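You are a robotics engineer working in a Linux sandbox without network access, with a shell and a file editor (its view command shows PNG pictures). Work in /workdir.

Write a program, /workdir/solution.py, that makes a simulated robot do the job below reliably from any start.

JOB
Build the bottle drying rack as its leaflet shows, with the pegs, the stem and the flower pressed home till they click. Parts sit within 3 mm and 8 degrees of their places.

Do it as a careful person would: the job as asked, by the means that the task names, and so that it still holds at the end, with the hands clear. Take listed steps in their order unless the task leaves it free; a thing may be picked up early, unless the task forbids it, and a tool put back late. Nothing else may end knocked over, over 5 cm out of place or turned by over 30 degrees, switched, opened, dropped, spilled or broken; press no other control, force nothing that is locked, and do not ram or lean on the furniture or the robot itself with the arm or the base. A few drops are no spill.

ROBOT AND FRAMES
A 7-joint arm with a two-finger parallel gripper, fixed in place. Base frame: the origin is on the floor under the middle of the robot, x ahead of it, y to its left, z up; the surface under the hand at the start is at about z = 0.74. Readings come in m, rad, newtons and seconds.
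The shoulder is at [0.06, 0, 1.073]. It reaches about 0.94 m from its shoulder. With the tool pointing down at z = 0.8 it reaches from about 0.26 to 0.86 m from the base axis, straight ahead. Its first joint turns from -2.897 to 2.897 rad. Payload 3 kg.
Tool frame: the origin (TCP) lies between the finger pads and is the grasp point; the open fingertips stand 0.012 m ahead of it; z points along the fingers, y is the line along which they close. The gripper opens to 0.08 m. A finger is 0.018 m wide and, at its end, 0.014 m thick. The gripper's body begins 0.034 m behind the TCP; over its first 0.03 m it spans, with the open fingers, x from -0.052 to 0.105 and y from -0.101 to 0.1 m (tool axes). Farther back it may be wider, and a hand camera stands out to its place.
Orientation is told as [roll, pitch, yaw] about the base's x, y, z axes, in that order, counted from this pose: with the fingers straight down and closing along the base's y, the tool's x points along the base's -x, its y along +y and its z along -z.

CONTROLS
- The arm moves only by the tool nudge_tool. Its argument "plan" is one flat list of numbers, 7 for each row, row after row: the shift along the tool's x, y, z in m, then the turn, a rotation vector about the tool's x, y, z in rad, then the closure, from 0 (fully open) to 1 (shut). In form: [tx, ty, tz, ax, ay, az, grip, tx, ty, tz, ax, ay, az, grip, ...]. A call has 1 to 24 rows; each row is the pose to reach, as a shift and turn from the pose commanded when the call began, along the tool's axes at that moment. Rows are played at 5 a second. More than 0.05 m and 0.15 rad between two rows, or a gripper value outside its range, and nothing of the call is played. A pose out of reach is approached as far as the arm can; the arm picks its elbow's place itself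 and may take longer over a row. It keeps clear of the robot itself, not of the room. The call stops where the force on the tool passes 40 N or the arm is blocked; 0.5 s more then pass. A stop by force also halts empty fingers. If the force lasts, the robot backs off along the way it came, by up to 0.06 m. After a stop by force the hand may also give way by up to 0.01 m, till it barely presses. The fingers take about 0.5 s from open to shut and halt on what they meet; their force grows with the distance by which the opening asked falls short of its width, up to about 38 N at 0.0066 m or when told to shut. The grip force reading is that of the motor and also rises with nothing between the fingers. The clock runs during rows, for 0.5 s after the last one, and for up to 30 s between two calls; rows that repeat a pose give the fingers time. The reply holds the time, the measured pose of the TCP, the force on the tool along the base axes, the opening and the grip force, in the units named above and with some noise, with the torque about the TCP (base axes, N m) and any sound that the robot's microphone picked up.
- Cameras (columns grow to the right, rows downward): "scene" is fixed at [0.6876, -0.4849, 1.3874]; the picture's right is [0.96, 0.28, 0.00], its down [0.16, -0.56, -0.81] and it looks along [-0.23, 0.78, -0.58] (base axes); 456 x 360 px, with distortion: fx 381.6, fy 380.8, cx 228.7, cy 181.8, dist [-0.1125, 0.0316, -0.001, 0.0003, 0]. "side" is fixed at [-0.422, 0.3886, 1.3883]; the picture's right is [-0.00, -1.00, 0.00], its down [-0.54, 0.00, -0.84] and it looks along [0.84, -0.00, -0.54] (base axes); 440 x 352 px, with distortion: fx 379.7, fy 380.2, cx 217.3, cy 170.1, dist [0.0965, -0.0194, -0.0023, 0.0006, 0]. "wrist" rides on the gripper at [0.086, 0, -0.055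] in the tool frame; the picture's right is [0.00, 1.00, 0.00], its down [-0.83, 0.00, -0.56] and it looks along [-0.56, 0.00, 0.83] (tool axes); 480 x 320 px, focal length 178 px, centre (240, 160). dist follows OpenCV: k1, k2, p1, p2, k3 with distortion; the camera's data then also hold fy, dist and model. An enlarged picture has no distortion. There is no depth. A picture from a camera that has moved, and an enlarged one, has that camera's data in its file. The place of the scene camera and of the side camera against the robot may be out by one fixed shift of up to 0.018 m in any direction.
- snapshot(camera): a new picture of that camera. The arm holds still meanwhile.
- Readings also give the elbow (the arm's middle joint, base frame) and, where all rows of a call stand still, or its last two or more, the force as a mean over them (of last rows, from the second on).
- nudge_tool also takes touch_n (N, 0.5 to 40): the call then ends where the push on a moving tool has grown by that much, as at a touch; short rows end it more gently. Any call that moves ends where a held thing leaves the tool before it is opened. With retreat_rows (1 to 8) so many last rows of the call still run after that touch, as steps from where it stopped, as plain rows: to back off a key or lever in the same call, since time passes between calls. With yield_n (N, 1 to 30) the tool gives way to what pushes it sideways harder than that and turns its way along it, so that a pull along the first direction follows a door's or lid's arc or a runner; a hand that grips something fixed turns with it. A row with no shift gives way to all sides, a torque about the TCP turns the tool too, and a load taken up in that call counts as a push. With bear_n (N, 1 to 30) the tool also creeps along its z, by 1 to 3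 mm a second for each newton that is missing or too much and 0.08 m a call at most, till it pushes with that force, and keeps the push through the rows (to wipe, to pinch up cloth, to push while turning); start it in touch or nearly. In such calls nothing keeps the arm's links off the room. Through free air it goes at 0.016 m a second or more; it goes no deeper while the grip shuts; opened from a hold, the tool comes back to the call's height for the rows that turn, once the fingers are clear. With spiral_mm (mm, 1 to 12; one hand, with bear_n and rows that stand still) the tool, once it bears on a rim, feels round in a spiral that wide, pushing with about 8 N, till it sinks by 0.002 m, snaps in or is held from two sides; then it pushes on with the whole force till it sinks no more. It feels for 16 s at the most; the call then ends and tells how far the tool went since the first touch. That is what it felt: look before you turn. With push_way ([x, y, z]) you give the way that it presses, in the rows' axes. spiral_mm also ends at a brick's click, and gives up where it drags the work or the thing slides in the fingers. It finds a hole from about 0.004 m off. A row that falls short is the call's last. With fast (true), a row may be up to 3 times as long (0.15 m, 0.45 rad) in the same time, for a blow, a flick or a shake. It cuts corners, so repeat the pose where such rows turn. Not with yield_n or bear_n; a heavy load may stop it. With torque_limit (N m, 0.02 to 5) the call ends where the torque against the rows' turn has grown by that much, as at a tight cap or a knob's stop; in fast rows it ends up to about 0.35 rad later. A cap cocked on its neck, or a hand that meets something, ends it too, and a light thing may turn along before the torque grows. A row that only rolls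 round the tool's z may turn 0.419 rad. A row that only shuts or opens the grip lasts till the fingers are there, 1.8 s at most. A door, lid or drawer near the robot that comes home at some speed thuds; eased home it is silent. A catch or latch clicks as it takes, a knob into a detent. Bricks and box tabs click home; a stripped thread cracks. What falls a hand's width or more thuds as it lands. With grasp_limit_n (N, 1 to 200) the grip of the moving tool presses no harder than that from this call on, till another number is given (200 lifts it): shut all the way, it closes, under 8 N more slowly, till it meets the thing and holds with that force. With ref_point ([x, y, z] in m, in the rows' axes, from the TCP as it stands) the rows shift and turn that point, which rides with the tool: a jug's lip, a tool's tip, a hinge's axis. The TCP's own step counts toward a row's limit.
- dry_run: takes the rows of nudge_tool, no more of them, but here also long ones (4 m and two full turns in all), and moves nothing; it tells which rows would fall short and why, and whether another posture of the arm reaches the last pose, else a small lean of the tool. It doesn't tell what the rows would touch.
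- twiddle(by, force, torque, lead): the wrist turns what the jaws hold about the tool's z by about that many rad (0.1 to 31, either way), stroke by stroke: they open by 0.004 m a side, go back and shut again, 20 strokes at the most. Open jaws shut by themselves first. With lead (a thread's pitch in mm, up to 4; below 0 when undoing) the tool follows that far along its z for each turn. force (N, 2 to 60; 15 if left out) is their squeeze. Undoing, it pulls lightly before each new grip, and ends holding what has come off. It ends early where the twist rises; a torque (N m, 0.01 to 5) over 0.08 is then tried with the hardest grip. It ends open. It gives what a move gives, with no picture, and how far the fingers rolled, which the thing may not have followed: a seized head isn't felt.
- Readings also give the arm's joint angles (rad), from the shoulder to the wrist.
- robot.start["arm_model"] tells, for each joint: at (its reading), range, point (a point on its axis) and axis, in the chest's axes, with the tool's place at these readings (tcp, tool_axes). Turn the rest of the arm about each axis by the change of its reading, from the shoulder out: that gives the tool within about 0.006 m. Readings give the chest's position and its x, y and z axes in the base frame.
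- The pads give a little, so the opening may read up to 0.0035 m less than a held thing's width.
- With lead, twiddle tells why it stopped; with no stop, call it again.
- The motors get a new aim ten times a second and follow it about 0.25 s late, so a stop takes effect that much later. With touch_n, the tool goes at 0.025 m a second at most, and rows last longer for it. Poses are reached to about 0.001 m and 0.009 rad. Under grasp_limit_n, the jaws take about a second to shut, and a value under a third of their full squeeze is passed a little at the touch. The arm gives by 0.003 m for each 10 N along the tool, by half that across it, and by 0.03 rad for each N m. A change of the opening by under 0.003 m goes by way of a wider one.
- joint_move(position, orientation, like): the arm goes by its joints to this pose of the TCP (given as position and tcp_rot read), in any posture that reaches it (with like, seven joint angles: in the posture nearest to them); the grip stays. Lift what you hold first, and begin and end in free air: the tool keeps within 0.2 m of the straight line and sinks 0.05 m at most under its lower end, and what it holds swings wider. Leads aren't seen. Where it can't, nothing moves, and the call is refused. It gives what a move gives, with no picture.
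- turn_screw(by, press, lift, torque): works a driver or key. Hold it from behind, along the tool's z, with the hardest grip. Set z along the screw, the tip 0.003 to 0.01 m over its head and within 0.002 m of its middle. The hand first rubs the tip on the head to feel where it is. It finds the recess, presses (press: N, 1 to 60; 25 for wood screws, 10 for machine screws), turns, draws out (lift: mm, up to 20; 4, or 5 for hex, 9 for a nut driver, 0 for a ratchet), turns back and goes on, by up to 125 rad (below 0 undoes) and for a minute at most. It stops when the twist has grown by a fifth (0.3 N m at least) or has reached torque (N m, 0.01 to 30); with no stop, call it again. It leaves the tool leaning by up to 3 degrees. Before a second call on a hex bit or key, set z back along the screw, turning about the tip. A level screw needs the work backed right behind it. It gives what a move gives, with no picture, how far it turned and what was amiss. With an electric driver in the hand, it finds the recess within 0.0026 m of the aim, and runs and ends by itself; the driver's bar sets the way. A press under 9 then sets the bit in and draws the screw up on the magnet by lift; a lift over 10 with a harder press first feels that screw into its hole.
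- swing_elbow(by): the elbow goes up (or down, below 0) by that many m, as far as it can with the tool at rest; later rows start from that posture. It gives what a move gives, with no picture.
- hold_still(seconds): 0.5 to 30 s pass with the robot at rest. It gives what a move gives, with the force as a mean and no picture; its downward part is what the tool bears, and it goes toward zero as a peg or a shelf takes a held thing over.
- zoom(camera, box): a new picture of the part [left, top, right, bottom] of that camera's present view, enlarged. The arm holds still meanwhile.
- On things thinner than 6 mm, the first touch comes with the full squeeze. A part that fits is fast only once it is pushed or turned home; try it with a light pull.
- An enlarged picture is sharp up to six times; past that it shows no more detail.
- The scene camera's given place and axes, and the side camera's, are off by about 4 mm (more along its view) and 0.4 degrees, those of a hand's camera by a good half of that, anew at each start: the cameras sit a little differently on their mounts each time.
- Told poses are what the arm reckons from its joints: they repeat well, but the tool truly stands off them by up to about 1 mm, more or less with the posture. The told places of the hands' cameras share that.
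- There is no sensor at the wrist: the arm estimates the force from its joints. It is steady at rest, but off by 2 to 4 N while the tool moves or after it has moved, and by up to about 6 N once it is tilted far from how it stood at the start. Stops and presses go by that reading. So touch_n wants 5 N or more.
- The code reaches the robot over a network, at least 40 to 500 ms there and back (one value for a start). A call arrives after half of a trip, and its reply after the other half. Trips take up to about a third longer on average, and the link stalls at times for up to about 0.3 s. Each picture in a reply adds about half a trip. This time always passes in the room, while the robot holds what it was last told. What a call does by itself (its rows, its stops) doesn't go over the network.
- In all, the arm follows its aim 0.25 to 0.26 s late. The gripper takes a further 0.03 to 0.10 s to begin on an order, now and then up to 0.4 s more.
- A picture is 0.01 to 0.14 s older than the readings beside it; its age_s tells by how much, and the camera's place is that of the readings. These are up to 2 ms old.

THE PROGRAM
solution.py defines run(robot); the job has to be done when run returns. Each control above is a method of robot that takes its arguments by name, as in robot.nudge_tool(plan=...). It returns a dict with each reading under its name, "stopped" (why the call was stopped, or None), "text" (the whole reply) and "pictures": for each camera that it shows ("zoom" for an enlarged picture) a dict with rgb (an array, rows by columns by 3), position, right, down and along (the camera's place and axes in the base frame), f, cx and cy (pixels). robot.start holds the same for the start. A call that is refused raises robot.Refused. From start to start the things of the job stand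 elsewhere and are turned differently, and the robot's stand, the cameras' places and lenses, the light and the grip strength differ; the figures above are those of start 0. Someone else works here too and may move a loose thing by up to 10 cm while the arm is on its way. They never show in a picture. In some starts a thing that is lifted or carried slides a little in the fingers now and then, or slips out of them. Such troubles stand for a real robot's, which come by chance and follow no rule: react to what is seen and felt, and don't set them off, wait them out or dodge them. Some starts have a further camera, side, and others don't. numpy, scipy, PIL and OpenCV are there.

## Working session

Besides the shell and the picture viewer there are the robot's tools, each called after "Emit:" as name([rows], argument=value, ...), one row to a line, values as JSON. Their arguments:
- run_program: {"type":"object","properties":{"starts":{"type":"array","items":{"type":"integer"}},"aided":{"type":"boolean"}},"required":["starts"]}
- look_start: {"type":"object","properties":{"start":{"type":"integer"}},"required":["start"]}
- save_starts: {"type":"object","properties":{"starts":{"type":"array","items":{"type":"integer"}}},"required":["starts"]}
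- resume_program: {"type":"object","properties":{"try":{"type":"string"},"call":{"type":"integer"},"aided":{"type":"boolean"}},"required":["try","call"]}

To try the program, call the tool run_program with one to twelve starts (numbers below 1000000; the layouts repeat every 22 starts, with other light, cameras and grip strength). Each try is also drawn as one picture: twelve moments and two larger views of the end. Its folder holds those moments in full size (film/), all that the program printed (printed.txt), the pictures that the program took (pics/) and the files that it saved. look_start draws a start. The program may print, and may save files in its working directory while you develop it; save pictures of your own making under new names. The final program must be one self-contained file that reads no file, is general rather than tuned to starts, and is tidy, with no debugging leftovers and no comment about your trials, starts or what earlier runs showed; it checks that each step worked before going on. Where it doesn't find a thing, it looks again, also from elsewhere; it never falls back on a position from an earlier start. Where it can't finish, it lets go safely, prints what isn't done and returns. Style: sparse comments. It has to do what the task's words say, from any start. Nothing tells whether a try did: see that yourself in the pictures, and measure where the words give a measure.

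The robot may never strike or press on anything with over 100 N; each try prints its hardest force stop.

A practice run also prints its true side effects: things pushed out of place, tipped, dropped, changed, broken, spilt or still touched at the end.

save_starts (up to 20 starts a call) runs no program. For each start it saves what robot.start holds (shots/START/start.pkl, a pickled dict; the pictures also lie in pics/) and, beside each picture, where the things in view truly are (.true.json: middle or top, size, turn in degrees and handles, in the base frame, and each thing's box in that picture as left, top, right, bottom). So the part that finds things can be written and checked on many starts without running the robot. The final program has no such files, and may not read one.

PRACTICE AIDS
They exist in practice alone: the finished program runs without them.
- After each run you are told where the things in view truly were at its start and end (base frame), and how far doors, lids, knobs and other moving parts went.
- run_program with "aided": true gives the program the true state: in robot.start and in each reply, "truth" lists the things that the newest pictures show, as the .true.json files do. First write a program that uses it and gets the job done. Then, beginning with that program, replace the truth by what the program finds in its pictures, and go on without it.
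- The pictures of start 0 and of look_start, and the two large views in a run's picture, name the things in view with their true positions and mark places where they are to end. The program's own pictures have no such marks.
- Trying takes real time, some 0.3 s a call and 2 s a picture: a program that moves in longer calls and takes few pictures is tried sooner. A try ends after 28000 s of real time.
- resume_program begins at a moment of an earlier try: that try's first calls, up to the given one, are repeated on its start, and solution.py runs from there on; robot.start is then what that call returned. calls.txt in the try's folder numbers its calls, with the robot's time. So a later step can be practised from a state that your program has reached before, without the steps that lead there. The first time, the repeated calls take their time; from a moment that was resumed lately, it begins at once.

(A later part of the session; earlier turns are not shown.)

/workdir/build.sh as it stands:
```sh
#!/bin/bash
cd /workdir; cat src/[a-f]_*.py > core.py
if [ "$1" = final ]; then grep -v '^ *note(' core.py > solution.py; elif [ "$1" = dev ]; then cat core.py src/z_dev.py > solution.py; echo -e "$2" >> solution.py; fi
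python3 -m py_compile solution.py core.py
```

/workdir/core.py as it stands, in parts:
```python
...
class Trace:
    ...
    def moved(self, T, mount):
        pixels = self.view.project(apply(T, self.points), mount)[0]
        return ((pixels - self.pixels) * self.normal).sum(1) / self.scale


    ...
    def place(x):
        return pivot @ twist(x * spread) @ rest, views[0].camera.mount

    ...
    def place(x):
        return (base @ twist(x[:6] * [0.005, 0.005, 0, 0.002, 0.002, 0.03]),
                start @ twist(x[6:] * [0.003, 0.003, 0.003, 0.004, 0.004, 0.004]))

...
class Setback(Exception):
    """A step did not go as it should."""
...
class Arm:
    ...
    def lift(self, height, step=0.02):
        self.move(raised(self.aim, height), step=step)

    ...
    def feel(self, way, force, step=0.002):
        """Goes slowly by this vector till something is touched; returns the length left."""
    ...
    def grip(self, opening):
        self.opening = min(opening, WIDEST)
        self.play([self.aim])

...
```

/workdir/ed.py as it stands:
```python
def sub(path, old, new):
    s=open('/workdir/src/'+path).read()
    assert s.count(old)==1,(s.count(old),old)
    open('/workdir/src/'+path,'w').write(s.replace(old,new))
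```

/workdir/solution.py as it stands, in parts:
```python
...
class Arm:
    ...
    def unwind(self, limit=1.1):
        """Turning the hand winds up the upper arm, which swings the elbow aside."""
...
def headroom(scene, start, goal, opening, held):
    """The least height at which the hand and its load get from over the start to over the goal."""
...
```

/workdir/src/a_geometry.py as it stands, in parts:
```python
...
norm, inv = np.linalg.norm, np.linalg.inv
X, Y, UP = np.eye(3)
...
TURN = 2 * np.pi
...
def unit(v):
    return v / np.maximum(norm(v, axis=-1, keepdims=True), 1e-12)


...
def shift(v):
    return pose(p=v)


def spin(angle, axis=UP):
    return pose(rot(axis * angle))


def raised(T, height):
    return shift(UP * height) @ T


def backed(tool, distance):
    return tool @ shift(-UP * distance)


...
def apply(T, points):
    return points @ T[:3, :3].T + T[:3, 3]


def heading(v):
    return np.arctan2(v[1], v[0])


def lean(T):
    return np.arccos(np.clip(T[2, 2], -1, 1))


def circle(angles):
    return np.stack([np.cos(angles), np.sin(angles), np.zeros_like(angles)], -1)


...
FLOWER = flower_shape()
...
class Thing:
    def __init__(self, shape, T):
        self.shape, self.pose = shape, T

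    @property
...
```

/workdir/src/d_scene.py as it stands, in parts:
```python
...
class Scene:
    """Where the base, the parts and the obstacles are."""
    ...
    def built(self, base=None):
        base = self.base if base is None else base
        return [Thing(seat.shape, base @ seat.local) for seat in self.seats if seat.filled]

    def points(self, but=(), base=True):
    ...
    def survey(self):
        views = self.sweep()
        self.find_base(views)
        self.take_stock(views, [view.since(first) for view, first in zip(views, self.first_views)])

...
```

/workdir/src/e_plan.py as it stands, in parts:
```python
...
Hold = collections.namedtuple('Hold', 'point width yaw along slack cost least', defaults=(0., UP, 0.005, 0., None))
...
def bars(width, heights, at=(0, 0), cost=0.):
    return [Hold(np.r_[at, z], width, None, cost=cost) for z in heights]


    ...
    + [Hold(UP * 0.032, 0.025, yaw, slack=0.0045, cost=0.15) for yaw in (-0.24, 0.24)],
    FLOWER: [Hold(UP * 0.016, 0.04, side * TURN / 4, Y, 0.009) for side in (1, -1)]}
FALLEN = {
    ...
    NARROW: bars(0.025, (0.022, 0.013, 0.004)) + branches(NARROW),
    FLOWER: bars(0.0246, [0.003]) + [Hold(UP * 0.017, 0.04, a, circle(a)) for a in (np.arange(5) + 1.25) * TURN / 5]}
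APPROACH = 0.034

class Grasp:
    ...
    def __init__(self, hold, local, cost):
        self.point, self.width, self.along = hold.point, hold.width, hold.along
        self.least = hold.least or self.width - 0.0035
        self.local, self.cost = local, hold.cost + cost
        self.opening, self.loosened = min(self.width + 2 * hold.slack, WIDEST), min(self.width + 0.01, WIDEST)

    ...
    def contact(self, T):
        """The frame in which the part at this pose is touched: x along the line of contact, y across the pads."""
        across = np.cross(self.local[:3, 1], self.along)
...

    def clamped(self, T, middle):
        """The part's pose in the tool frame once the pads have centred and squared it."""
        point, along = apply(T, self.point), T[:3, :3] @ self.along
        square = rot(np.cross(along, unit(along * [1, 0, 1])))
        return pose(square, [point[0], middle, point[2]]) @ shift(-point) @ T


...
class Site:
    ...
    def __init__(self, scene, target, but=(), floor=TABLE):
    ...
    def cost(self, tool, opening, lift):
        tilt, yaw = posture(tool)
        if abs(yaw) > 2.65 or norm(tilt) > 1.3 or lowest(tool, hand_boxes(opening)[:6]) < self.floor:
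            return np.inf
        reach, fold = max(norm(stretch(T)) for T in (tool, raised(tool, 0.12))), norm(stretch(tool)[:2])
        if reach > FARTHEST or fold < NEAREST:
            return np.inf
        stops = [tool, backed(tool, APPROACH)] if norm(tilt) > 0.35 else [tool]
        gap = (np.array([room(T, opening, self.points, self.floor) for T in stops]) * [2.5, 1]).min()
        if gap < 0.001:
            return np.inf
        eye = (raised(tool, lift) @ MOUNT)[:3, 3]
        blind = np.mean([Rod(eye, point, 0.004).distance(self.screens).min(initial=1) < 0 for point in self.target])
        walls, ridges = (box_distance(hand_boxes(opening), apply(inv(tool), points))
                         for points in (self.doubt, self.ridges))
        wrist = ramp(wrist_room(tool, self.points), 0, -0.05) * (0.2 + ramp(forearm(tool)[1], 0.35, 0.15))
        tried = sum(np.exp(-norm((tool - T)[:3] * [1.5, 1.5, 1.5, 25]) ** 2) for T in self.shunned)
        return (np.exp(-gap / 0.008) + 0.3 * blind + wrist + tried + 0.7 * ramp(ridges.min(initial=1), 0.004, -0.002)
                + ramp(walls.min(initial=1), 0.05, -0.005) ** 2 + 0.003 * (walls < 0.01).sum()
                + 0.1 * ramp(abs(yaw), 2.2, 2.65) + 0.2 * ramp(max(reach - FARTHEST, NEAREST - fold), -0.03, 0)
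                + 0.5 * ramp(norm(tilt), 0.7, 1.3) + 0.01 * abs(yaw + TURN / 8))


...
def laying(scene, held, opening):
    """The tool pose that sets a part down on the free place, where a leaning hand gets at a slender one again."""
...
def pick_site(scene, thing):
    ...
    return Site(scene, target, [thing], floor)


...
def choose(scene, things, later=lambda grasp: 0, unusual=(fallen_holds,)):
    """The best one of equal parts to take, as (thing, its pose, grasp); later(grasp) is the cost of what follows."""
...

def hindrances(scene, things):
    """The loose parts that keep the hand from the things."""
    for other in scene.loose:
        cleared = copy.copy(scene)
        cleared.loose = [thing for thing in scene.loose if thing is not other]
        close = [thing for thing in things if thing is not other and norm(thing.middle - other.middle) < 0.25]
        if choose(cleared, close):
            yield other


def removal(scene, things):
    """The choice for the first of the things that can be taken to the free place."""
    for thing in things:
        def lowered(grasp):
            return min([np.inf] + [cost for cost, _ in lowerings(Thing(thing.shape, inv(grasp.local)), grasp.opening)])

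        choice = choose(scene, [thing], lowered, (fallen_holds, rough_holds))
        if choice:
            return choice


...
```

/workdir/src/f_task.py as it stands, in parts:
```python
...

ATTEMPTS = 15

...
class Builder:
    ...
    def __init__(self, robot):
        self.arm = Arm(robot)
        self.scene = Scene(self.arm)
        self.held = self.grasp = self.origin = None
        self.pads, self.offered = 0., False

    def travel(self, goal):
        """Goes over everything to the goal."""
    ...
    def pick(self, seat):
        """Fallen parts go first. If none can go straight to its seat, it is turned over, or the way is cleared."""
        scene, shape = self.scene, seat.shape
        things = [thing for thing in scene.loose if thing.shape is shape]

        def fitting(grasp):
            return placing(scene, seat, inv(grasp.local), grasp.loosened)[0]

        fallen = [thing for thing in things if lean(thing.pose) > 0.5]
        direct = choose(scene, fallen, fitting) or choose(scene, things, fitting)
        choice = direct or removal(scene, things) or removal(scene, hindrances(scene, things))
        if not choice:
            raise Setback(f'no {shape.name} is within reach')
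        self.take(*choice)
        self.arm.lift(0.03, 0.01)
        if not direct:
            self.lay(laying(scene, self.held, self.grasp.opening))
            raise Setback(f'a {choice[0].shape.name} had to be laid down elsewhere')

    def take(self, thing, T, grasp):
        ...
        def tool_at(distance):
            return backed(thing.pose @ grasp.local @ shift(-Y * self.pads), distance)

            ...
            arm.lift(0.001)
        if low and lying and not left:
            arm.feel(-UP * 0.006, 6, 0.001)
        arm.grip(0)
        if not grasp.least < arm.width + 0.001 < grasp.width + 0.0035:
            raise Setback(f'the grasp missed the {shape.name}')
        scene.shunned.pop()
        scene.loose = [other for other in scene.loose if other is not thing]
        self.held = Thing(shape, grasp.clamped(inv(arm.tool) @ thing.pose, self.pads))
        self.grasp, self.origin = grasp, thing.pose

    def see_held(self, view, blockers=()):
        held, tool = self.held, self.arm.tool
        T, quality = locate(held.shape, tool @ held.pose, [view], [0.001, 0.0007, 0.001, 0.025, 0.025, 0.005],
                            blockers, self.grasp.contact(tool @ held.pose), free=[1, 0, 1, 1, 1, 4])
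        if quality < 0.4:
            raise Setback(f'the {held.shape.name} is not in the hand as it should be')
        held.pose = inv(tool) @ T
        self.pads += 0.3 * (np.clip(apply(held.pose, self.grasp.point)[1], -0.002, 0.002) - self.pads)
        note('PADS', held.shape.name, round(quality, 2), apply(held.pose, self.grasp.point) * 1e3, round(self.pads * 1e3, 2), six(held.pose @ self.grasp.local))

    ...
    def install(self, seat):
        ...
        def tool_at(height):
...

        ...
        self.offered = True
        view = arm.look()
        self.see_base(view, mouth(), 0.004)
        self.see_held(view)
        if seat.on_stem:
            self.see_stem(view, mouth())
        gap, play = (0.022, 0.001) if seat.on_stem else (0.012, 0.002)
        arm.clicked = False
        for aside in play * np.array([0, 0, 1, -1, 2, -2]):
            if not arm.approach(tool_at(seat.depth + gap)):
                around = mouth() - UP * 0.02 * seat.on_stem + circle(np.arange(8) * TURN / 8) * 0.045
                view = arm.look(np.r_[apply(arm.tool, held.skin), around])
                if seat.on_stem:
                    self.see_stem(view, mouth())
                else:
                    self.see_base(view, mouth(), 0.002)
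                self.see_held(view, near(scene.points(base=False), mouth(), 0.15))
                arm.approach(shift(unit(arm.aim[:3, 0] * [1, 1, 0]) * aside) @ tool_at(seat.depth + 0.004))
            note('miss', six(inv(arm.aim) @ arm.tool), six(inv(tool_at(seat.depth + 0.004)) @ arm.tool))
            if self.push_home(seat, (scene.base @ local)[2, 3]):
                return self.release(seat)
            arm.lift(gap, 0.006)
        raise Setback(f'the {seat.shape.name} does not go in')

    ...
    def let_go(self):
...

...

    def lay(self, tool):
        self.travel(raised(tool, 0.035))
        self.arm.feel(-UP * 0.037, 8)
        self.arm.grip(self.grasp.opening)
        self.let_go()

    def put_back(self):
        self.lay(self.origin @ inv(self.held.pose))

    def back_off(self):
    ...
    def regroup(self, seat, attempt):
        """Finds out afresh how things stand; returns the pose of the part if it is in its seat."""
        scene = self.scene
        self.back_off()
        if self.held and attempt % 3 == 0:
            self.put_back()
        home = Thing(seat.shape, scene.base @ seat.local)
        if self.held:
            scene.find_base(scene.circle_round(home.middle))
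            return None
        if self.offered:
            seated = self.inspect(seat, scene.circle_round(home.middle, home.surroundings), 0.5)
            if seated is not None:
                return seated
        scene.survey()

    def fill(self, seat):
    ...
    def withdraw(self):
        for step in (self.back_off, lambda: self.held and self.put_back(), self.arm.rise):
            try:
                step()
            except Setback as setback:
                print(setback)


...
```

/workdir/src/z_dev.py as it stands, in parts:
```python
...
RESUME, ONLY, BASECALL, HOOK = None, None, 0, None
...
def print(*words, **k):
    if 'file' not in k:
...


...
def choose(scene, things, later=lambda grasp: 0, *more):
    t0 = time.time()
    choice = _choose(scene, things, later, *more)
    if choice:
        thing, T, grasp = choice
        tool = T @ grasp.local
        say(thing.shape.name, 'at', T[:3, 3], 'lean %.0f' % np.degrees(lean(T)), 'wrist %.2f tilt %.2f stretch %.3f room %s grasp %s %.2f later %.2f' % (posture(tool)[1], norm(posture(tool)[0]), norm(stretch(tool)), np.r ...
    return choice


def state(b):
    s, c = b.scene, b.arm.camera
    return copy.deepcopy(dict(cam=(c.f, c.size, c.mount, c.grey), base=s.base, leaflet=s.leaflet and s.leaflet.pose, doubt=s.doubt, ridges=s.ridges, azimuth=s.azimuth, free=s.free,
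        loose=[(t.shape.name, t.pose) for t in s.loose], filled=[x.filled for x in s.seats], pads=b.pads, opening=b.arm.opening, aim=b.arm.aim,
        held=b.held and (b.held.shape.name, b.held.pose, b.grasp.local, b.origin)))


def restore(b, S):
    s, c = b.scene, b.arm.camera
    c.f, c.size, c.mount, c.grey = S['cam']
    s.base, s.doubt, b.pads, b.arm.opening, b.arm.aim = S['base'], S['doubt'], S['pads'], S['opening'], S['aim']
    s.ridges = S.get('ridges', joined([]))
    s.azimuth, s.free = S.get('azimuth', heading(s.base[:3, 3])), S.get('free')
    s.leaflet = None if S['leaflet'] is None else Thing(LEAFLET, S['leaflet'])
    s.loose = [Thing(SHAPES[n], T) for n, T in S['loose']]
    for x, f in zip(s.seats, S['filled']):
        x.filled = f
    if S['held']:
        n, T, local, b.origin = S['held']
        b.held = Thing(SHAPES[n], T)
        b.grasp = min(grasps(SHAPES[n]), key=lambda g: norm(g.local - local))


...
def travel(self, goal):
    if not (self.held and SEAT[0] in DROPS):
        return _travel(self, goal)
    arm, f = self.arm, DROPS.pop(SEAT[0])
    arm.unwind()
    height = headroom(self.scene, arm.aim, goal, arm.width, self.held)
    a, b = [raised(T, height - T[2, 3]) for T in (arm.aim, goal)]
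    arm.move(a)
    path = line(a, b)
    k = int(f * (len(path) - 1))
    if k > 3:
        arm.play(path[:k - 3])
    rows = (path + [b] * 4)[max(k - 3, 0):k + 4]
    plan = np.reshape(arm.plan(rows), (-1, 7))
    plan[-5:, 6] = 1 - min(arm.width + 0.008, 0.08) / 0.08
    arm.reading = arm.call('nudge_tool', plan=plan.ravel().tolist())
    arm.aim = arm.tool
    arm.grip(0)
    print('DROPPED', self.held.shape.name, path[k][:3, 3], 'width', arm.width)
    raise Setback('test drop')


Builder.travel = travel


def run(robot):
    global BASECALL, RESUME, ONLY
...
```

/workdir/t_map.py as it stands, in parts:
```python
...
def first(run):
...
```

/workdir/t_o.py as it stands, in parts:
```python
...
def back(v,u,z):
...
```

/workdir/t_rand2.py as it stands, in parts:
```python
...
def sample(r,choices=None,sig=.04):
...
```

```bash
cd /workdir && python3 - <<'EOF'
from ed import sub
# pads
sub('f_task.py','''        self.pads, self.offered = 0., False
''','''        self.offered = False
''')
sub('f_task.py','''backed(thing.pose @ grasp.local @ shift(-Y * self.pads), distance)''','''backed(thing.pose @ grasp.local, distance)''')
sub('f_task.py','''grasp.clamped(inv(arm.tool) @ thing.pose, self.pads))''','''grasp.clamped(inv(arm.tool) @ thing.pose))''')
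sub('f_task.py','''[view], [0.001, 0.0007, 0.001, 0.025, 0.025, 0.005],
                            blockers, self.grasp.contact(tool @ held.pose), free=[1, 0, 1, 1, 1, 4])''','''[view], [0.001, 0.001, 0.001, 0.025, 0.025, 0.005],
                            blockers, self.grasp.contact(tool @ held.pose), free=[1, 0.2, 1, 1, 1, 4])''')
sub('f_task.py','''        self.pads += 0.3 * (np.clip(apply(held.pose, self.grasp.point)[1], -0.002, 0.002) - self.pads)
''','')
sub('f_task.py',''' * 1e3, round(self.pads * 1e3, 2), six''',''' * 1e3, six''')
sub('e_plan.py','''    def clamped(self, T, middle):''','''    def clamped(self, T):''')
sub('e_plan.py','''[point[0], middle, point[2]]''','''point * [1, 0, 1]''')
sub('z_dev.py',''' pads=b.pads,''','')
sub('z_dev.py','''s.base, s.doubt, b.pads, b.arm.opening, b.arm.aim = S['base'], S['doubt'], S['pads'], S['opening'], S['aim']''','''s.base, s.doubt, b.arm.opening, b.arm.aim = S['base'], S['doubt'], S['opening'], S['aim']''')
# flower holds
sub('e_plan.py','''[Hold(UP * 0.016, 0.04, side * TURN / 4, Y, 0.009) for side in (1, -1)]}''','''[Hold(UP * 0.016 + X * 0.0015, 0.04, side * TURN / 4, Y, 0.009) for side in (1, -1)]}''')
sub('e_plan.py','''    FLOWER: bars(0.0246, [0.003]) + [Hold(UP * 0.017, 0.04, a, circle(a)) for a in (np.arange(5) + 1.25) * TURN / 5]}''',
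'''    FLOWER: bars(0.0246, [0.003])
    + [Hold(UP * 0.017 + circle(a - TURN / 4) * 0.0015, 0.04, a, circle(a)) for a in (np.arange(5) + 1.25) * TURN / 5]}''')
# retries
sub('f_task.py','''        for aside in play * np.array([0, 0, 1, -1, 2, -2]):''','''        for aside in play * np.array([0 * X, 0 * X, X, -X, Y, -Y, 2 * X, -2 * X]):''')
sub('f_task.py','''shift(unit(arm.aim[:3, 0] * [1, 1, 0]) * aside) @ tool_at(seat.depth + 0.004))''','''shift(apply(spin(heading(arm.aim[:3, 0])), aside)) @ tool_at(seat.depth + 0.004))''')
# unbuilding
sub('a_geometry.py','''    def __init__(self, shape, T):
        self.shape, self.pose = shape, T
''','''    def __init__(self, shape, T, seat=None):
        self.shape, self.pose, self.seat = shape, T, seat
''')
sub('d_scene.py','''        return [Thing(seat.shape, base @ seat.local) for seat in self.seats if seat.filled]
''','''        return [Thing(seat.shape, base @ seat.local, seat) for seat in self.seats if seat.filled]

    def undone(self, seat):
        """The empty seats that come before this one."""
        return [other for other in self.seats[:self.seats.index(seat)] if not other.filled]

    def movable(self):
        """The parts that are not fast, those on the stem first and from below."""
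        capped = any(seat.filled and seat.clicks and seat.on_stem for seat in self.seats)
        placed = [thing for thing in self.built() if not thing.seat.clicks and not (capped and thing.seat.on_stem)]
        return sorted(placed, key=lambda thing: not thing.seat.on_stem) + self.loose

    def without(self, things):
        scene = copy.copy(self)
        scene.loose = [thing for thing in self.loose if thing not in things]
        scene.seats = [seat for seat in self.seats if all(thing.seat is not seat for thing in things)]
        return scene
''')
sub('e_plan.py','''def hindrances(scene, things):
    """The loose parts that keep the hand from the things."""
    for other in scene.loose:
        cleared = copy.copy(scene)
        cleared.loose = [thing for thing in scene.loose if thing is not other]
        close = [thing for thing in things if thing is not other and norm(thing.middle - other.middle) < 0.25]
        if choose(cleared, close):
            yield other
''','''def hindrances(scene, thing):
    """The parts that keep the hand from the thing; of those on the stem, only the uppermost."""
    def workable(tools, gone):
        site = pick_site(scene.without(gone), thing)
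        return [(tool, opening) for tool, opening in tools if site.cost(tool, opening, APPROACH) < 2.5]

    gone, stacked = [other for other in scene.movable() if other is not thing], []
    floor = pick_site(scene, thing).floor
    tools = workable([(T @ grasp.local, grasp.opening) for kind in (None, (fallen_holds, rough_holds))
                      for grasp, poses in offers(thing, floor, kind) for T in poses], gone)
    for other in list(gone):
        on_stem, rest = other.seat and other.seat.on_stem, [each for each in gone if each is not other]
        left = [] if on_stem and stacked else workable(tools, rest)
        if left:
            tools, gone = left, rest
        elif on_stem:
            stacked.append(other)
    return [other for other in gone if tools and other not in stacked[:-1]]
''')
sub('e_plan.py','''        choice = choose(scene, [thing], lowered, (fallen_holds, rough_holds))''','''        choice = choose(scene.without([thing]), [thing], lowered, (fallen_holds, rough_holds))''')
sub('f_task.py','''        """Fallen parts go first. If none can go straight to its seat, it is turned over, or the way is cleared."""
        scene, shape = self.scene, seat.shape
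        things = [thing for thing in scene.loose if thing.shape is shape]
''','''        """Fallen parts go first."""
        scene = self.scene
        things = [thing for thing in scene.loose if thing.shape is seat.shape]
''')
sub('f_task.py','''        direct = choose(scene, fallen, fitting) or choose(scene, things, fitting)
        choice = direct or removal(scene, things) or removal(scene, hindrances(scene, things))
        if not choice:
            raise Setback(f'no {shape.name} is within reach')
        self.take(*choice)
        self.arm.lift(0.03, 0.01)
        if not direct:
            self.lay(laying(scene, self.held, self.grasp.opening))
            raise Setback(f'a {choice[0].shape.name} had to be laid down elsewhere')
''','''        choice = not scene.undone(seat) and (choose(scene, fallen, fitting) or choose(scene, things, fitting))
        if not choice:
            raise Setback(f'a {self.rearrange(seat, things).shape.name} had to be laid down elsewhere')
        self.take(*choice)
        self.arm.lift(0.03, 0.01)

    def rearrange(self, seat, things):
        """Moves one of the things to the free place, or else a part that is in its way; returns what it moved.

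        Once the thing is out, the parts that had to leave their seats go back.
        """
        scene = self.scene
        choice = removal(scene, things) or removal(scene, (other for t in things for other in hindrances(scene, t)))
        if not choice:
            scene.shunned.clear()
            raise Setback(f'no {seat.shape.name} is within reach')
        thing, depth = choice[0], 0
        if thing.seat:
            thing.seat.filled, thing.seat, depth = False, None, thing.seat.depth
            scene.loose.append(thing)
        self.take(*choice)
        self.origin = None
        self.arm.lift(0.03 + depth, 0.01)
        self.put_down()
        if thing in things and scene.undone(seat):
            scene.survey()
            for other in scene.undone(seat):
                self.fill(other)
        return thing
''')
sub('f_task.py','''    def lay(self, tool):
        self.travel(raised(tool, 0.035))
        self.arm.feel(-UP * 0.037, 8)
        self.arm.grip(self.grasp.opening)
        self.let_go()

    def put_back(self):
        self.lay(self.origin @ inv(self.held.pose))
''','''    def put_down(self):
        """At the part's origin if it has one, else on the free place."""
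        held, opening = self.held, self.grasp.opening
        tool = laying(self.scene, held, opening) if self.origin is None else self.origin @ inv(held.pose)
        self.travel(raised(tool, 0.035))
        self.arm.feel(-UP * 0.037, 8)
        self.arm.grip(opening)
        self.let_go()
''')
sub('f_task.py','''        if self.held and attempt % 3 == 0:
            self.put_back()''','''        if self.held and (self.origin is None or attempt % 3 == 0):
            self.put_down()''')
sub('f_task.py','''self.held and self.put_back()''','''self.held and self.put_down()''')
sub('f_task.py','''ATTEMPTS = 15''','''ATTEMPTS = 20''')
sub('e_plan.py','''        if gap < 0.001:
            return np.inf
''','''        tried = sum(np.exp(-norm((tool - T)[:3] * [1.5, 1.5, 1.5, 25]) ** 2) for T in self.shunned)
        if gap < 0.001 or tried > 2:
            return np.inf
''')
sub('e_plan.py','''        tried = sum(np.exp(-norm((tool - T)[:3] * [1.5, 1.5, 1.5, 25]) ** 2) for T in self.shunned)
        return (np''','''        return (np''')
sub('z_dev.py','''Builder.travel = travel
''','''Builder.travel = travel
_undone = Scene.undone
Scene.undone = lambda self, seat: [s for s in _undone(self, seat) if not ONLY or self.seats.index(s) in ONLY]
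''')
EOF
./build.sh; cat > t_rand3.py <<'EOF'
from t_rand2 import *
r=np.random.default_rng(1); C=Counter(); ims=[]
bad=[8,21,23,33,43,54,55,62,64,65,68,72,74,76,94,96,102,103,105,107,109,110,116,118]
for it in range(120):
    sc,th,seat,run,on=sample(r,[16])
    if it not in bad[int(sys.argv[1])::2]: continue
    out=[]; t0=time.time()
    for k in range(10):
        if removal(sc,[th]): out.append('FREE'); break
        H=hindrances(sc,th); c=removal(sc,H)
        if not c: out.append('stuck %d'%len(H)); break
        out.append(sc.seats.index(c[0].seat)); c[0].seat.filled=False
    print(it,'lean %.0f'%np.degrees(lean(th.pose)),apply(inv(sc.base),th.middle).round(3),out,'%.0fs'%(time.time()-t0),flush=True)
EOF
(timeout 550 python3 t_rand3.py 0 > v/r1.txt 2>&1 &  timeout 550 python3 t_rand3.py 1 > v/r2.txt 2>&1; wait); sort -n v/r1.txt v/r2.txt
```

```text
8 lean 68 [-0.098 -0.052  0.036] [2, 3, 4, 'FREE'] 141s
21 lean 164 [-0.135  0.065  0.032] [15, 14, 13, 'FREE'] 68s
23 lean 68 [0.027 0.014 0.036] [15, 0, 5, 'FREE'] 64s
33 lean 68 [ 0.012 -0.     0.036] [0, 1, 5, 'FREE'] 69s
43 lean 68 [-0.32  -0.234  0.019] ['stuck 0'] 2s
54 lean 68 [0.093 0.038 0.036] ['stuck 0'] 12s
55 lean 68 [-0.064 -0.05   0.036] [1, 2, 3, 4, 'FREE'] 151s
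62 lean 164 [-0.093  0.017  0.033] [15, 0, 1, 2, 3, 4, 'FREE'] 149s
64 lean 164 [-0.134  0.071  0.033] [15, 'FREE'] 29s
65 lean 68 [-0.137 -0.045  0.036] [4, 'FREE'] 26s
68 lean 164 [-0.158 -0.131  0.016] [4, 'FREE'] 69s
72 lean 68 [-0.127  0.077  0.036] ['stuck 0'] 14s
76 lean 164 [0.039 0.024 0.032] ['stuck 0'] 21s
96 lean 68 [-0.08   0.079  0.036] [15, 14, 13, 'FREE'] 60s
103 lean 164 [-0.06   0.016  0.033] [15, 0, 1, 2, 5, 'FREE'] 123s
```

```bash
cd /workdir && python3 - <<'EOF'
from ed import sub
sub('z_dev.py','''    arm.unwind()
    height = headroom(self.scene, arm.aim, goal, arm.width, self.held)
''','''    arm.unwind()
    if isinstance(f, tuple):
        goal, f = shift((apply(self.scene.base, np.r_[f, 0]) - goal[:3, 3]) * [1, 1, 0]) @ goal, 1.
    height = headroom(self.scene, arm.aim, goal, arm.width, self.held)
''')
EOF
./build.sh dev "MAXSET=22; MAXT=2100\ndef PLANS(h, start): r=np.random.default_rng(h); return None,{16:(r.uniform(-.14,.04),r.uniform(-.08,.07))}"; tail -3 solution.py
```

```text
        pickle.dump(LOG, open('log.pkl', 'wb'))
MAXSET=22; MAXT=2100
def PLANS(h, start): r=np.random.default_rng(h); return None,{16:(r.uniform(-.14,.04),r.uniform(-.08,.07))}
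```

Emit:
run_program(starts=[300,301,302,303,304,305,306,307], aided=true)

```text
start 300: the program ran to its end; ended at 1113 s after 597 calls; force stops 0; side effects: none; picture: runs/037_start300/film.png
truly, at the start (base frame, m): drying rack base middle [0.465, 0.311, 0.756], turned 125.0 degrees; plate hoop middle [0.124, 0.552, 0.782], turned -45.0 degrees; plate hoop middle [0.155, 0.52, 0.782], turned -45.0 degrees; plate hoop middle [0.187, 0.489, 0.782], turned -45.0 degrees; plate hoop middle [0.219, 0.457, 0.782], turned -45.0 degrees; plate hoop middle [0.251, 0.425, 0.782], turned -45.0 degrees; wide branch ring middle [0.242, 0.669, 0.761], turned 145.0 degrees; narrow branch ring middle [0.318, 0.554, 0.761], turned -98.0 degrees; spacer sleeve middle [0.069, 0.624, 0.76], turned -168.0 degrees; spoon pot middle [0.814, 0.074, 0.784], turned -128.0 degrees; short bottle peg middle [0.583, 0.071, 0.788], turned -44.0 degrees; short bottle peg middle [0.699, -0.04, 0.788], turned -44.0 degrees; short bottle peg middle [0.71, 0.087, 0.788], turned -44.0 degrees; tall bottle peg middle [0.641, 0.016, 0.811], turned -44.0 degrees; tall bottle peg middle [0.653, 0.143, 0.811], turned -44.0 degrees; tall bottle peg middle [0.768, 0.032, 0.811], turned -44.0 degrees
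truly, at the end (base frame, m): drying rack base middle [0.464, 0.31, 0.756], turned 125.0 degrees; plate hoop middle [0.581, 0.226, 0.797], turned -54.0 degrees; plate hoop middle [0.564, 0.25, 0.797], turned -55.0 degrees; plate hoop middle [0.547, 0.275, 0.797], turned -54.0 degrees; plate hoop middle [0.53, 0.3, 0.797], turned -54.0 degrees; plate hoop middle [0.513, 0.324, 0.797], turned -54.0 degrees; wide branch ring middle [0.482, 0.194, 0.862], turned 35.0 degrees; narrow branch ring middle [0.482, 0.194, 0.928], turned -145.0 degrees; spacer sleeve middle [0.482, 0.194, 0.891], turned 86.0 degrees; spoon pot middle [0.429, 0.266, 0.799], turned -77.0 degrees; short bottle peg middle [0.481, 0.4, 0.803], turned 57.0 degrees; short bottle peg middle [0.374, 0.327, 0.803], turned -43.0 degrees; short bottle peg middle [0.427, 0.364, 0.803], turned -94.0 degrees; tall bottle peg middle [0.39, 0.417, 0.826], turned 16.0 degrees; tall bottle peg middle [0.444, 0.454, 0.826], turned -24.0 degrees; tall bottle peg middle [0.337, 0.38, 0.826], turned 56.0 degrees
#374 DROPPED flower [0.5519 0.3194 1.0056] width 0.0
#374 flower: test drop
#413 flower: the grasp missed the flower
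#597 built
#597 calls 598 real 1896 s sim 1112.5 {'nudge_tool': 1513, 'snapshot': 69, 'zoom': 106, 'joint_move': 10}

start 301: the program ran to its end; ended at 1276 s after 589 calls; force stops 0; side effects: none; picture: runs/037_start301/film.png
truly, at the start (base frame, m): drying rack base middle [0.443, 0.285, 0.756], turned -52.0 degrees; plate hoop middle [0.088, 0.517, 0.782], turned -45.0 degrees; plate hoop middle [0.12, 0.485, 0.782], turned -45.0 degrees; plate hoop middle [0.152, 0.453, 0.782], turned -45.0 degrees; plate hoop middle [0.184, 0.421, 0.782], turned -45.0 degrees; plate hoop middle [0.216, 0.39, 0.782], turned -45.0 degrees; wide branch ring middle [0.046, 0.618, 0.757], turned 134.0 degrees; narrow branch ring middle [0.283, 0.445, 0.761], turned 23.0 degrees; spacer sleeve middle [0.279, 0.583, 0.764], turned -29.0 degrees; spoon pot middle [0.805, 0.074, 0.784], turned -3.0 degrees; short bottle peg middle [0.557, 0.046, 0.788], turned -44.0 degrees; short bottle peg middle [0.671, -0.066, 0.788], turned -44.0 degrees; short bottle peg middle [0.684, 0.061, 0.788], turned -44.0 degrees; tall bottle peg middle [0.614, -0.01, 0.811], turned -44.0 degrees; tall bottle peg middle [0.627, 0.117, 0.811], turned -44.0 degrees; tall bottle peg middle [0.741, 0.005, 0.811], turned -44.0 degrees
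truly, at the end (base frame, m): drying rack base middle [0.443, 0.285, 0.756], turned -52.0 degrees; plate hoop middle [0.321, 0.364, 0.797], turned -52.0 degrees; plate hoop middle [0.34, 0.34, 0.797], turned -52.0 degrees; plate hoop middle [0.358, 0.316, 0.797], turned -51.0 degrees; plate hoop middle [0.377, 0.291, 0.797], turned -51.0 degrees; plate hoop middle [0.396, 0.267, 0.797], turned -51.0 degrees; wide branch ring middle [0.419, 0.4, 0.862], turned 37.0 degrees; narrow branch ring middle [0.419, 0.399, 0.928], turned -53.0 degrees; spacer sleeve middle [0.419, 0.399, 0.891], turned -34.0 degrees; spoon pot middle [0.477, 0.331, 0.799], turned 25.0 degrees; short bottle peg middle [0.431, 0.194, 0.803], turned 51.0 degrees; short bottle peg middle [0.534, 0.273, 0.803], turned 139.0 degrees; short bottle peg middle [0.483, 0.234, 0.803], turned -90.0 degrees; tall bottle peg middle [0.522, 0.182, 0.826], turned -40.0 degrees; tall bottle peg middle [0.471, 0.142, 0.826], turned -60.0 degrees; tall bottle peg middle [0.574, 0.222, 0.826], turned 0.0 degrees
#155 pot: the pot is not where it was
#426 DROPPED flower [0.3716 0.3006 1.0069] width 0.0
#426 flower: test drop
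#474 flower: a flower had to be laid down elsewhere
#589 built
#589 calls 590 real 2115 s sim 1275.5 {'nudge_tool': 1585, 'snapshot': 97, 'zoom': 120, 'joint_move': 6}

start 302: the program ran to its end; ended at 1539 s after 705 calls; force stops 0; side effects: none; picture: runs/037_start302/film.png
truly, at the start (base frame, m): drying rack base middle [0.432, 0.411, 0.756], turned -48.0 degrees; plate hoop middle [0.053, 0.631, 0.782], turned -46.0 degrees; plate hoop middle [0.084, 0.599, 0.782], turned -46.0 degrees; plate hoop middle [0.115, 0.566, 0.782], turned -46.0 degrees; plate hoop middle [0.146, 0.533, 0.782], turned -46.0 degrees; plate hoop middle [0.177, 0.501, 0.782], turned -46.0 degrees; wide branch ring middle [0.091, 0.798, 0.757], turned -157.0 degrees; narrow branch ring middle [0.016, 0.714, 0.757], turned -166.0 degrees; spacer sleeve middle [0.194, 0.681, 0.764], turned 23.0 degrees; spoon pot middle [0.722, 0.222, 0.784], turned -148.0 degrees; short bottle peg middle [0.524, 0.163, 0.788], turned -45.0 degrees; short bottle peg middle [0.636, 0.049, 0.788], turned -45.0 degrees; short bottle peg middle [0.651, 0.177, 0.788], turned -45.0 degrees; tall bottle peg middle [0.58, 0.106, 0.811], turned -45.0 degrees; tall bottle peg middle [0.594, 0.233, 0.811], turned -45.0 degrees; tall bottle peg middle [0.707, 0.12, 0.811], turned -45.0 degrees
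truly, at the end (base frame, m): drying rack base middle [0.433, 0.411, 0.756], turned -49.0 degrees; plate hoop middle [0.307, 0.481, 0.797], turned -48.0 degrees; plate hoop middle [0.324, 0.461, 0.797], turned -49.0 degrees; plate hoop middle [0.174, 0.54, 0.76], turned 73.0 degrees; plate hoop middle [0.565, 0.171, 0.755], turned -165.0 degrees; plate hoop middle [0.604, 0.064, 0.752], turned 95.0 degrees; wide branch ring middle [0.049, 0.592, 0.773], turned 164.0 degrees; narrow branch ring middle [0.162, 0.607, 0.761], turned 105.0 degrees; spacer sleeve middle [0.629, 0.159, 0.764], turned 33.0 degrees; spoon pot middle [0.464, 0.46, 0.799], turned 149.0 degrees; short bottle peg middle [0.427, 0.32, 0.803], turned 55.0 degrees; short bottle peg middle [0.525, 0.406, 0.803], turned 141.0 degrees; short bottle peg middle [0.476, 0.363, 0.803], turned -88.0 degrees; tall bottle peg middle [0.519, 0.314, 0.826], turned -48.0 degrees; tall bottle peg middle [0.47, 0.271, 0.827], turned -47.0 degrees; tall bottle peg middle [0.568, 0.357, 0.826], turned -8.0 degrees
#374 DROPPED flower [0.3573 0.4555 1.0053] width 0.0
#374 flower: test drop
#415 flower: a narrow ring had to be laid down elsewhere
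#459 flower: a sleeve had to be laid down elsewhere
#509 flower: a wide ring had to be laid down elsewhere
#560 flower: a hoop had to be laid down elsewhere
#621 flower: a hoop had to be laid down elsewhere
#672 flower: a hoop had to be laid down elsewhere
#676 flower: the place is out of reach
#678 flower: the place is out of reach
#680 flower: the place is out of reach
#682 flower: the place is out of reach
#684 flower: the place is out of reach
#686 flower: the place is out of reach
#688 flower: the place is out of reach
#690 flower: the place is out of reach
#692 flower: the place is out of reach
#694 flower: the place is out of reach
#696 flower: the place is out of reach
#698 flower: the place is out of reach
#700 flower: the place is out of reach
#700 GIVEN UP the flower could not be fitted
#702 the place is out of reach
#705 ENOUGH the place is out of reach
#705 calls 706 real 2620 s sim 1538.8 {'nudge_tool': 1810, 'snapshot': 111, 'zoom': 95, 'joint_move': 18}

start 303: the program ran to its end; ended at 747 s after 426 calls; force stops 0; side effects: none; picture: runs/037_start303/film.png
truly, at the start (base frame, m): drying rack base middle [0.494, 0.354, 0.756], turned -45.0 degrees; plate hoop middle [0.116, 0.564, 0.782], turned -44.0 degrees; plate hoop middle [0.149, 0.533, 0.782], turned -44.0 degrees; plate hoop middle [0.181, 0.502, 0.782], turned -44.0 degrees; plate hoop middle [0.214, 0.471, 0.782], turned -44.0 degrees; plate hoop middle [0.246, 0.44, 0.782], turned -44.0 degrees; wide branch ring middle [0.192, 0.67, 0.761], turned 85.0 degrees; narrow branch ring middle [0.338, 0.277, 0.757], turned -113.0 degrees; spacer sleeve middle [0.301, 0.671, 0.764], turned 23.0 degrees; spoon pot middle [0.881, 0.111, 0.784], turned -68.0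 degrees; short bottle peg middle [0.598, 0.078, 0.788], turned -45.0 degrees; short bottle peg middle [0.712, -0.035, 0.788], turned -45.0 degrees; short bottle peg middle [0.726, 0.092, 0.788], turned -45.0 degrees; tall bottle peg middle [0.655, 0.021, 0.811], turned -45.0 degrees; tall bottle peg middle [0.669, 0.148, 0.811], turned -45.0 degrees; tall bottle peg middle [0.782, 0.035, 0.811], turned -45.0 degrees
truly, at the end (base frame, m): drying rack base middle [0.494, 0.354, 0.756], turned -45.0 degrees; plate hoop middle [0.364, 0.416, 0.797], turned -44.0 degrees; plate hoop middle [0.385, 0.394, 0.797], turned -44.0 degrees; plate hoop middle [0.406, 0.373, 0.797], turned -44.0 degrees; plate hoop middle [0.428, 0.352, 0.797], turned -44.0 degrees; plate hoop middle [0.449, 0.33, 0.797], turned -44.0 degrees; wide branch ring middle [0.456, 0.465, 0.862], turned 135.0 degrees; narrow branch ring middle [0.457, 0.465, 0.928], turned -133.0 degrees; spacer sleeve middle [0.456, 0.465, 0.891], turned 3.0 degrees; spoon pot middle [0.522, 0.403, 0.799], turned 172.0 degrees; short bottle peg middle [0.494, 0.262, 0.803], turned 55.0 degrees; short bottle peg middle [0.586, 0.354, 0.803], turned 144.0 degrees; short bottle peg middle [0.54, 0.308, 0.803], turned -87.0 degrees; tall bottle peg middle [0.586, 0.262, 0.826], turned -36.0 degrees; tall bottle peg middle [0.54, 0.216, 0.826], turned -55.0 degrees; tall bottle peg middle [0.631, 0.308, 0.826], turned 25.0 degrees
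#357 DROPPED flower [0.4561 0.4794 1.0059] width 0.0
#357 flower: test drop
#426 built
#426 calls 427 real 1306 s sim 747.1 {'nudge_tool': 1030, 'snapshot': 64, 'zoom': 67, 'joint_move': 1}

start 304: the program ran to its end; ended at 2107 s after 831 calls; force stops 0; side effects: dr hoop0 on the floor; picture: runs/037_start304/film.png
truly, at the start (base frame, m): drying rack base middle [0.58, -0.149, 0.756], turned -88.0 degrees; plate hoop middle [0.478, 0.253, 0.782], turned -90.0 degrees; plate hoop middle [0.478, 0.208, 0.782], turned -90.0 degrees; plate hoop middle [0.478, 0.163, 0.782], turned -90.0 degrees; plate hoop middle [0.478, 0.118, 0.782], turned -90.0 degrees; plate hoop middle [0.478, 0.073, 0.782], turned -90.0 degrees; wide branch ring middle [0.803, 0.222, 0.757], turned -153.0 degrees; narrow branch ring middle [0.802, 0.103, 0.757], turned 117.0 degrees; spacer sleeve middle [0.554, 0.086, 0.764], turned -133.0 degrees; spoon pot middle [0.768, -0.5, 0.78], turned -103.0 degrees; short bottle peg middle [0.465, -0.419, 0.788], turned -89.0 degrees; short bottle peg middle [0.467, -0.579, 0.788], turned -89.0 degrees; short bottle peg middle [0.566, -0.498, 0.788], turned -89.0 degrees; tall bottle peg middle [0.466, -0.499, 0.811], turned -89.0 degrees; tall bottle peg middle [0.565, -0.418, 0.811], turned -89.0 degrees; tall bottle peg middle [0.567, -0.578, 0.811], turned -89.0 degrees
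truly, at the end (base frame, m): drying rack base middle [0.579, -0.148, 0.756], turned -88.0 degrees; plate hoop middle [0.13, -0.39, 0.004], turned 92.0 degrees; plate hoop middle [0.459, -0.272, 0.754], turned -156.0 degrees; plate hoop middle [0.495, 0.14, 0.762], turned 18.0 degrees; plate hoop middle [0.486, -0.441, 0.755], turned 137.0 degrees; plate hoop middle [0.469, 0.228, 0.762], turned -86.0 degrees; wide branch ring middle [0.629, 0.107, 0.761], turned -148.0 degrees; narrow branch ring middle [0.556, 0.167, 0.761], turned -164.0 degrees; spacer sleeve middle [0.53, -0.476, 0.764], turned 4.0 degrees; spoon pot middle [0.633, -0.131, 0.799], turned 103.0 degrees; short bottle peg middle [0.517, -0.215, 0.803], turned 18.0 degrees; short bottle peg middle [0.646, -0.21, 0.803], turned 107.0 degrees; short bottle peg middle [0.581, -0.213, 0.803], turned -133.0 degrees; tall bottle peg middle [0.584, -0.278, 0.826], turned -63.0 degrees; tall bottle peg middle [0.519, -0.28, 0.826], turned -103.0 degrees; tall bottle peg middle [0.649, -0.275, 0.826], turned 136.0 degrees
#331 sleeve: stopped in row 7: the held thing left the tool; the commanded pose is now the measured one
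#416 DROPPED flower [ 0.5636 -0.1362  1.0058] width 0.0
#416 flower: test drop
#460 flower: a narrow ring had to be laid down elsewhere
#506 flower: a sleeve had to be laid down elsewhere
#555 flower: a wide ring had to be laid down elsewhere
#606 flower: a hoop had to be laid down elsewhere
#661 flower: a hoop had to be laid down elsewhere
#707 flower: a hoop had to be laid down elsewhere
#754 flower: a hoop had to be laid down elsewhere
#796 flower: a hoop had to be laid down elsewhere
#831 ENOUGH time
#831 calls 832 real 3323 s sim 2106.7 {'nudge_tool': 2228, 'snapshot': 163, 'zoom': 116, 'joint_move': 26}

start 305: the program ran to its end; ended at 1063 s after 508 calls; force stops 0; side effects: none; picture: runs/037_start305/film.png
truly, at the start (base frame, m): drying rack base middle [0.422, -0.09, 0.756], turned 165.0 degrees; plate hoop middle [0.328, 0.353, 0.782], turned -90.0 degrees; plate hoop middle [0.328, 0.308, 0.782], turned -90.0 degrees; plate hoop middle [0.328, 0.263, 0.782], turned -90.0 degrees; plate hoop middle [0.328, 0.218, 0.782], turned -90.0 degrees; plate hoop middle [0.328, 0.173, 0.782], turned -90.0 degrees; wide branch ring middle [0.517, 0.28, 0.761], turned 106.0 degrees; narrow branch ring middle [0.549, 0.113, 0.758], turned 152.0 degrees; spacer sleeve middle [0.447, 0.147, 0.764], turned -20.0 degrees; spoon pot middle [0.698, -0.335, 0.78], turned 82.0 degrees; short bottle peg middle [0.318, -0.305, 0.788], turned -90.0 degrees; short bottle peg middle [0.318, -0.465, 0.788], turned -90.0 degrees; short bottle peg middle [0.418, -0.385, 0.788], turned -90.0 degrees; tall bottle peg middle [0.318, -0.385, 0.811], turned -90.0 degrees; tall bottle peg middle [0.418, -0.305, 0.811], turned -90.0 degrees; tall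 bottle peg middle [0.418, -0.465, 0.811], turned -90.0 degrees
truly, at the end (base frame, m): drying rack base middle [0.422, -0.09, 0.756], turned 165.0 degrees; plate hoop middle [0.536, -0.072, 0.797], turned -15.0 degrees; plate hoop middle [0.507, -0.064, 0.797], turned -15.0 degrees; plate hoop middle [0.478, -0.056, 0.797], turned -15.0 degrees; plate hoop middle [0.448, -0.048, 0.797], turned -15.0 degrees; plate hoop middle [0.565, -0.08, 0.797], turned -15.0 degrees; wide branch ring middle [0.51, -0.168, 0.862], turned 74.0 degrees; narrow branch ring middle [0.509, -0.169, 0.928], turned 164.0 degrees; spacer sleeve middle [0.51, -0.168, 0.891], turned -54.0 degrees; spoon pot middle [0.421, -0.148, 0.799], turned 68.0 degrees; short bottle peg middle [0.377, -0.011, 0.803], turned -103.0 degrees; short bottle peg middle [0.343, -0.136, 0.803], turned 105.0 degrees; short bottle peg middle [0.359, -0.074, 0.803], turned 147.0 degrees; tall bottle peg middle [0.314, 0.007, 0.826], turned -4.0 degrees; tall bottle peg middle [0.28, -0.12, 0.826], turned 76.0 degrees; tall bottle peg middle [0.297, -0.056, 0.826], turned 167.0 degrees
#376 DROPPED flower [ 0.4691 -0.0898  1.0052] width 0.0
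#376 flower: test drop
#508 built
#508 calls 509 real 1791 s sim 1062.3 {'nudge_tool': 1429, 'snapshot': 71, 'zoom': 105, 'joint_move': 7}

start 306: the program ran to its end; ended at 2112 s after 830 calls; force stops 0; side effects: none; picture: runs/037_start306/film.png
truly, at the start (base frame, m): drying rack base middle [0.508, -0.168, 0.756], turned -91.0 degrees; plate hoop middle [0.378, 0.253, 0.782], turned -90.0 degrees; plate hoop middle [0.378, 0.208, 0.782], turned -90.0 degrees; plate hoop middle [0.378, 0.163, 0.782], turned -90.0 degrees; plate hoop middle [0.378, 0.118, 0.782], turned -90.0 degrees; plate hoop middle [0.378, 0.073, 0.782], turned -90.0 degrees; wide branch ring middle [0.486, 0.151, 0.761], turned 28.0 degrees; narrow branch ring middle [0.506, 0.363, 0.757], turned 42.0 degrees; spacer sleeve middle [0.742, 0.189, 0.76], turned -48.0 degrees; spoon pot middle [0.598, -0.518, 0.784], turned -80.0 degrees; short bottle peg middle [0.368, -0.412, 0.788], turned -90.0 degrees; short bottle peg middle [0.368, -0.572, 0.788], turned -90.0 degrees; short bottle peg middle [0.468, -0.492, 0.788], turned -90.0 degrees; tall bottle peg middle [0.368, -0.492, 0.811], turned -90.0 degrees; tall bottle peg middle [0.468, -0.412, 0.811], turned -90.0 degrees; tall bottle peg middle [0.468, -0.572, 0.811], turned -90.0 degrees
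truly, at the end (base frame, m): drying rack base middle [0.507, -0.168, 0.756], turned -90.0 degrees; plate hoop middle [0.46, -0.062, 0.797], turned -90.0 degrees; plate hoop middle [0.46, -0.094, 0.797], turned -90.0 degrees; plate hoop middle [0.381, -0.488, 0.748], turned 144.0 degrees; plate hoop middle [0.533, 0.182, 0.748], turned -139.0 degrees; plate hoop middle [0.46, -0.032, 0.797], turned -90.0 degrees; wide branch ring middle [0.56, -0.064, 0.862], turned -1.0 degrees; narrow branch ring middle [0.56, -0.064, 0.928], turned -91.0 degrees; spacer sleeve middle [0.56, -0.064, 0.891], turned -10.0 degrees; spoon pot middle [0.527, -0.439, 0.784], turned -11.0 degrees; short bottle peg middle [0.442, -0.233, 0.803], turned 9.0 degrees; short bottle peg middle [0.572, -0.234, 0.803], turned -12.0 degrees; short bottle peg middle [0.507, -0.234, 0.803], turned -133.0 degrees; tall bottle peg middle [0.441, -0.298, 0.826], turned -42.0 degrees; tall bottle peg middle [0.506, -0.299, 0.826], turned -92.0 degrees; tall bottle peg middle [0.571, -0.299, 0.826], turned -42.0 degrees
#359 DROPPED flower [ 0.5362 -0.1558  1.0059] width 0.0
#359 flower: test drop
#403 flower: a hoop had to be laid down elsewhere
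#458 flower: a hoop had to be laid down elsewhere
#520 flower: a pot had to be laid down elsewhere
#609 hoop: a hoop had to be laid down elsewhere
#667 hoop: a hoop had to be laid down elsewhere
#727 hoop: a hoop had to be laid down elsewhere
#791 hoop: a hoop had to be laid down elsewhere
#830 ENOUGH time
#830 calls 831 real 3359 s sim 2111.7 {'nudge_tool': 2215, 'snapshot': 146, 'zoom': 133, 'joint_move': 14}

start 307: the program ran to its end; ended at 1859 s after 863 calls; force stops 0; side effects: none; picture: runs/037_start307/film.png
truly, at the start (base frame, m): drying rack base middle [0.354, 0.353, 0.756], turned -43.0 degrees; plate hoop middle [-0.018, 0.552, 0.782], turned -45.0 degrees; plate hoop middle [0.014, 0.52, 0.782], turned -45.0 degrees; plate hoop middle [0.046, 0.489, 0.782], turned -45.0 degrees; plate hoop middle [0.078, 0.457, 0.782], turned -45.0 degrees; plate hoop middle [0.11, 0.425, 0.782], turned -45.0 degrees; wide branch ring middle [0.279, 0.69, 0.757], turned 113.0 degrees; narrow branch ring middle [0.162, 0.318, 0.757], turned 42.0 degrees; spacer sleeve middle [0.011, 0.686, 0.76], turned 3.0 degrees; spoon pot middle [0.701, 0.09, 0.784], turned 51.0 degrees; short bottle peg middle [0.447, 0.075, 0.788], turned -45.0 degrees; short bottle peg middle [0.559, -0.039, 0.788], turned -45.0 degrees; short bottle peg middle [0.574, 0.088, 0.788], turned -45.0 degrees; tall bottle peg middle [0.503, 0.018, 0.811], turned -45.0 degrees; tall bottle peg middle [0.518, 0.146, 0.811], turned -45.0 degrees; tall bottle peg middle [0.63, 0.031, 0.811], turned -45.0 degrees
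truly, at the end (base frame, m): drying rack base middle [0.354, 0.353, 0.756], turned -43.0 degrees; plate hoop middle [0.222, 0.411, 0.797], turned -42.0 degrees; plate hoop middle [0.245, 0.39, 0.797], turned -42.0 degrees; plate hoop middle [0.266, 0.369, 0.797], turned -42.0 degrees; plate hoop middle [0.288, 0.349, 0.797], turned -42.0 degrees; plate hoop middle [0.31, 0.329, 0.797], turned -42.0 degrees; wide branch ring middle [0.313, 0.463, 0.862], turned 138.0 degrees; narrow branch ring middle [0.313, 0.463, 0.928], turned 46.0 degrees; spacer sleeve middle [0.314, 0.462, 0.891], turned -15.0 degrees; spoon pot middle [0.38, 0.403, 0.799], turned 16.0 degrees; short bottle peg middle [0.357, 0.261, 0.803], turned 57.0 degrees; short bottle peg middle [0.446, 0.356, 0.803], turned 145.0 degrees; short bottle peg middle [0.401, 0.308, 0.803], turned -84.0 degrees; tall bottle peg middle [0.449, 0.264, 0.826], turned -45.0 degrees; tall bottle peg middle [0.404, 0.217, 0.826], turned -43.0 degrees; tall bottle peg middle [0.494, 0.312, 0.826], turned 6.0 degrees
#318 sleeve: stopped in row 20: the held thing left the tool; the commanded pose is now the measured one
#398 DROPPED flower [0.3672 0.3139 1.0057] width 0.0
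#398 flower: test drop
#426 flower: no flower is within reach
#447 flower: no flower is within reach
#468 flower: no flower is within reach
#489 flower: no flower is within reach
#510 flower: no flower is within reach
#531 flower: no flower is within reach
#554 flower: no flower is within reach
#575 flower: no flower is within reach
#596 flower: no flower is within reach
#617 flower: no flower is within reach
#638 flower: no flower is within reach
#659 flower: no flower is within reach
#682 flower: no flower is within reach
#703 flower: no flower is within reach
#724 flower: no flower is within reach
#745 flower: no flower is within reach
#766 flower: no flower is within reach
#787 flower: no flower is within reach
#810 flower: no flower is within reach
#810 GIVEN UP the flower could not be fitted
#863 built
#863 calls 864 real 3177 s sim 1858.7 {'nudge_tool': 1883, 'snapshot': 216, 'zoom': 79, 'joint_move': 10}
```

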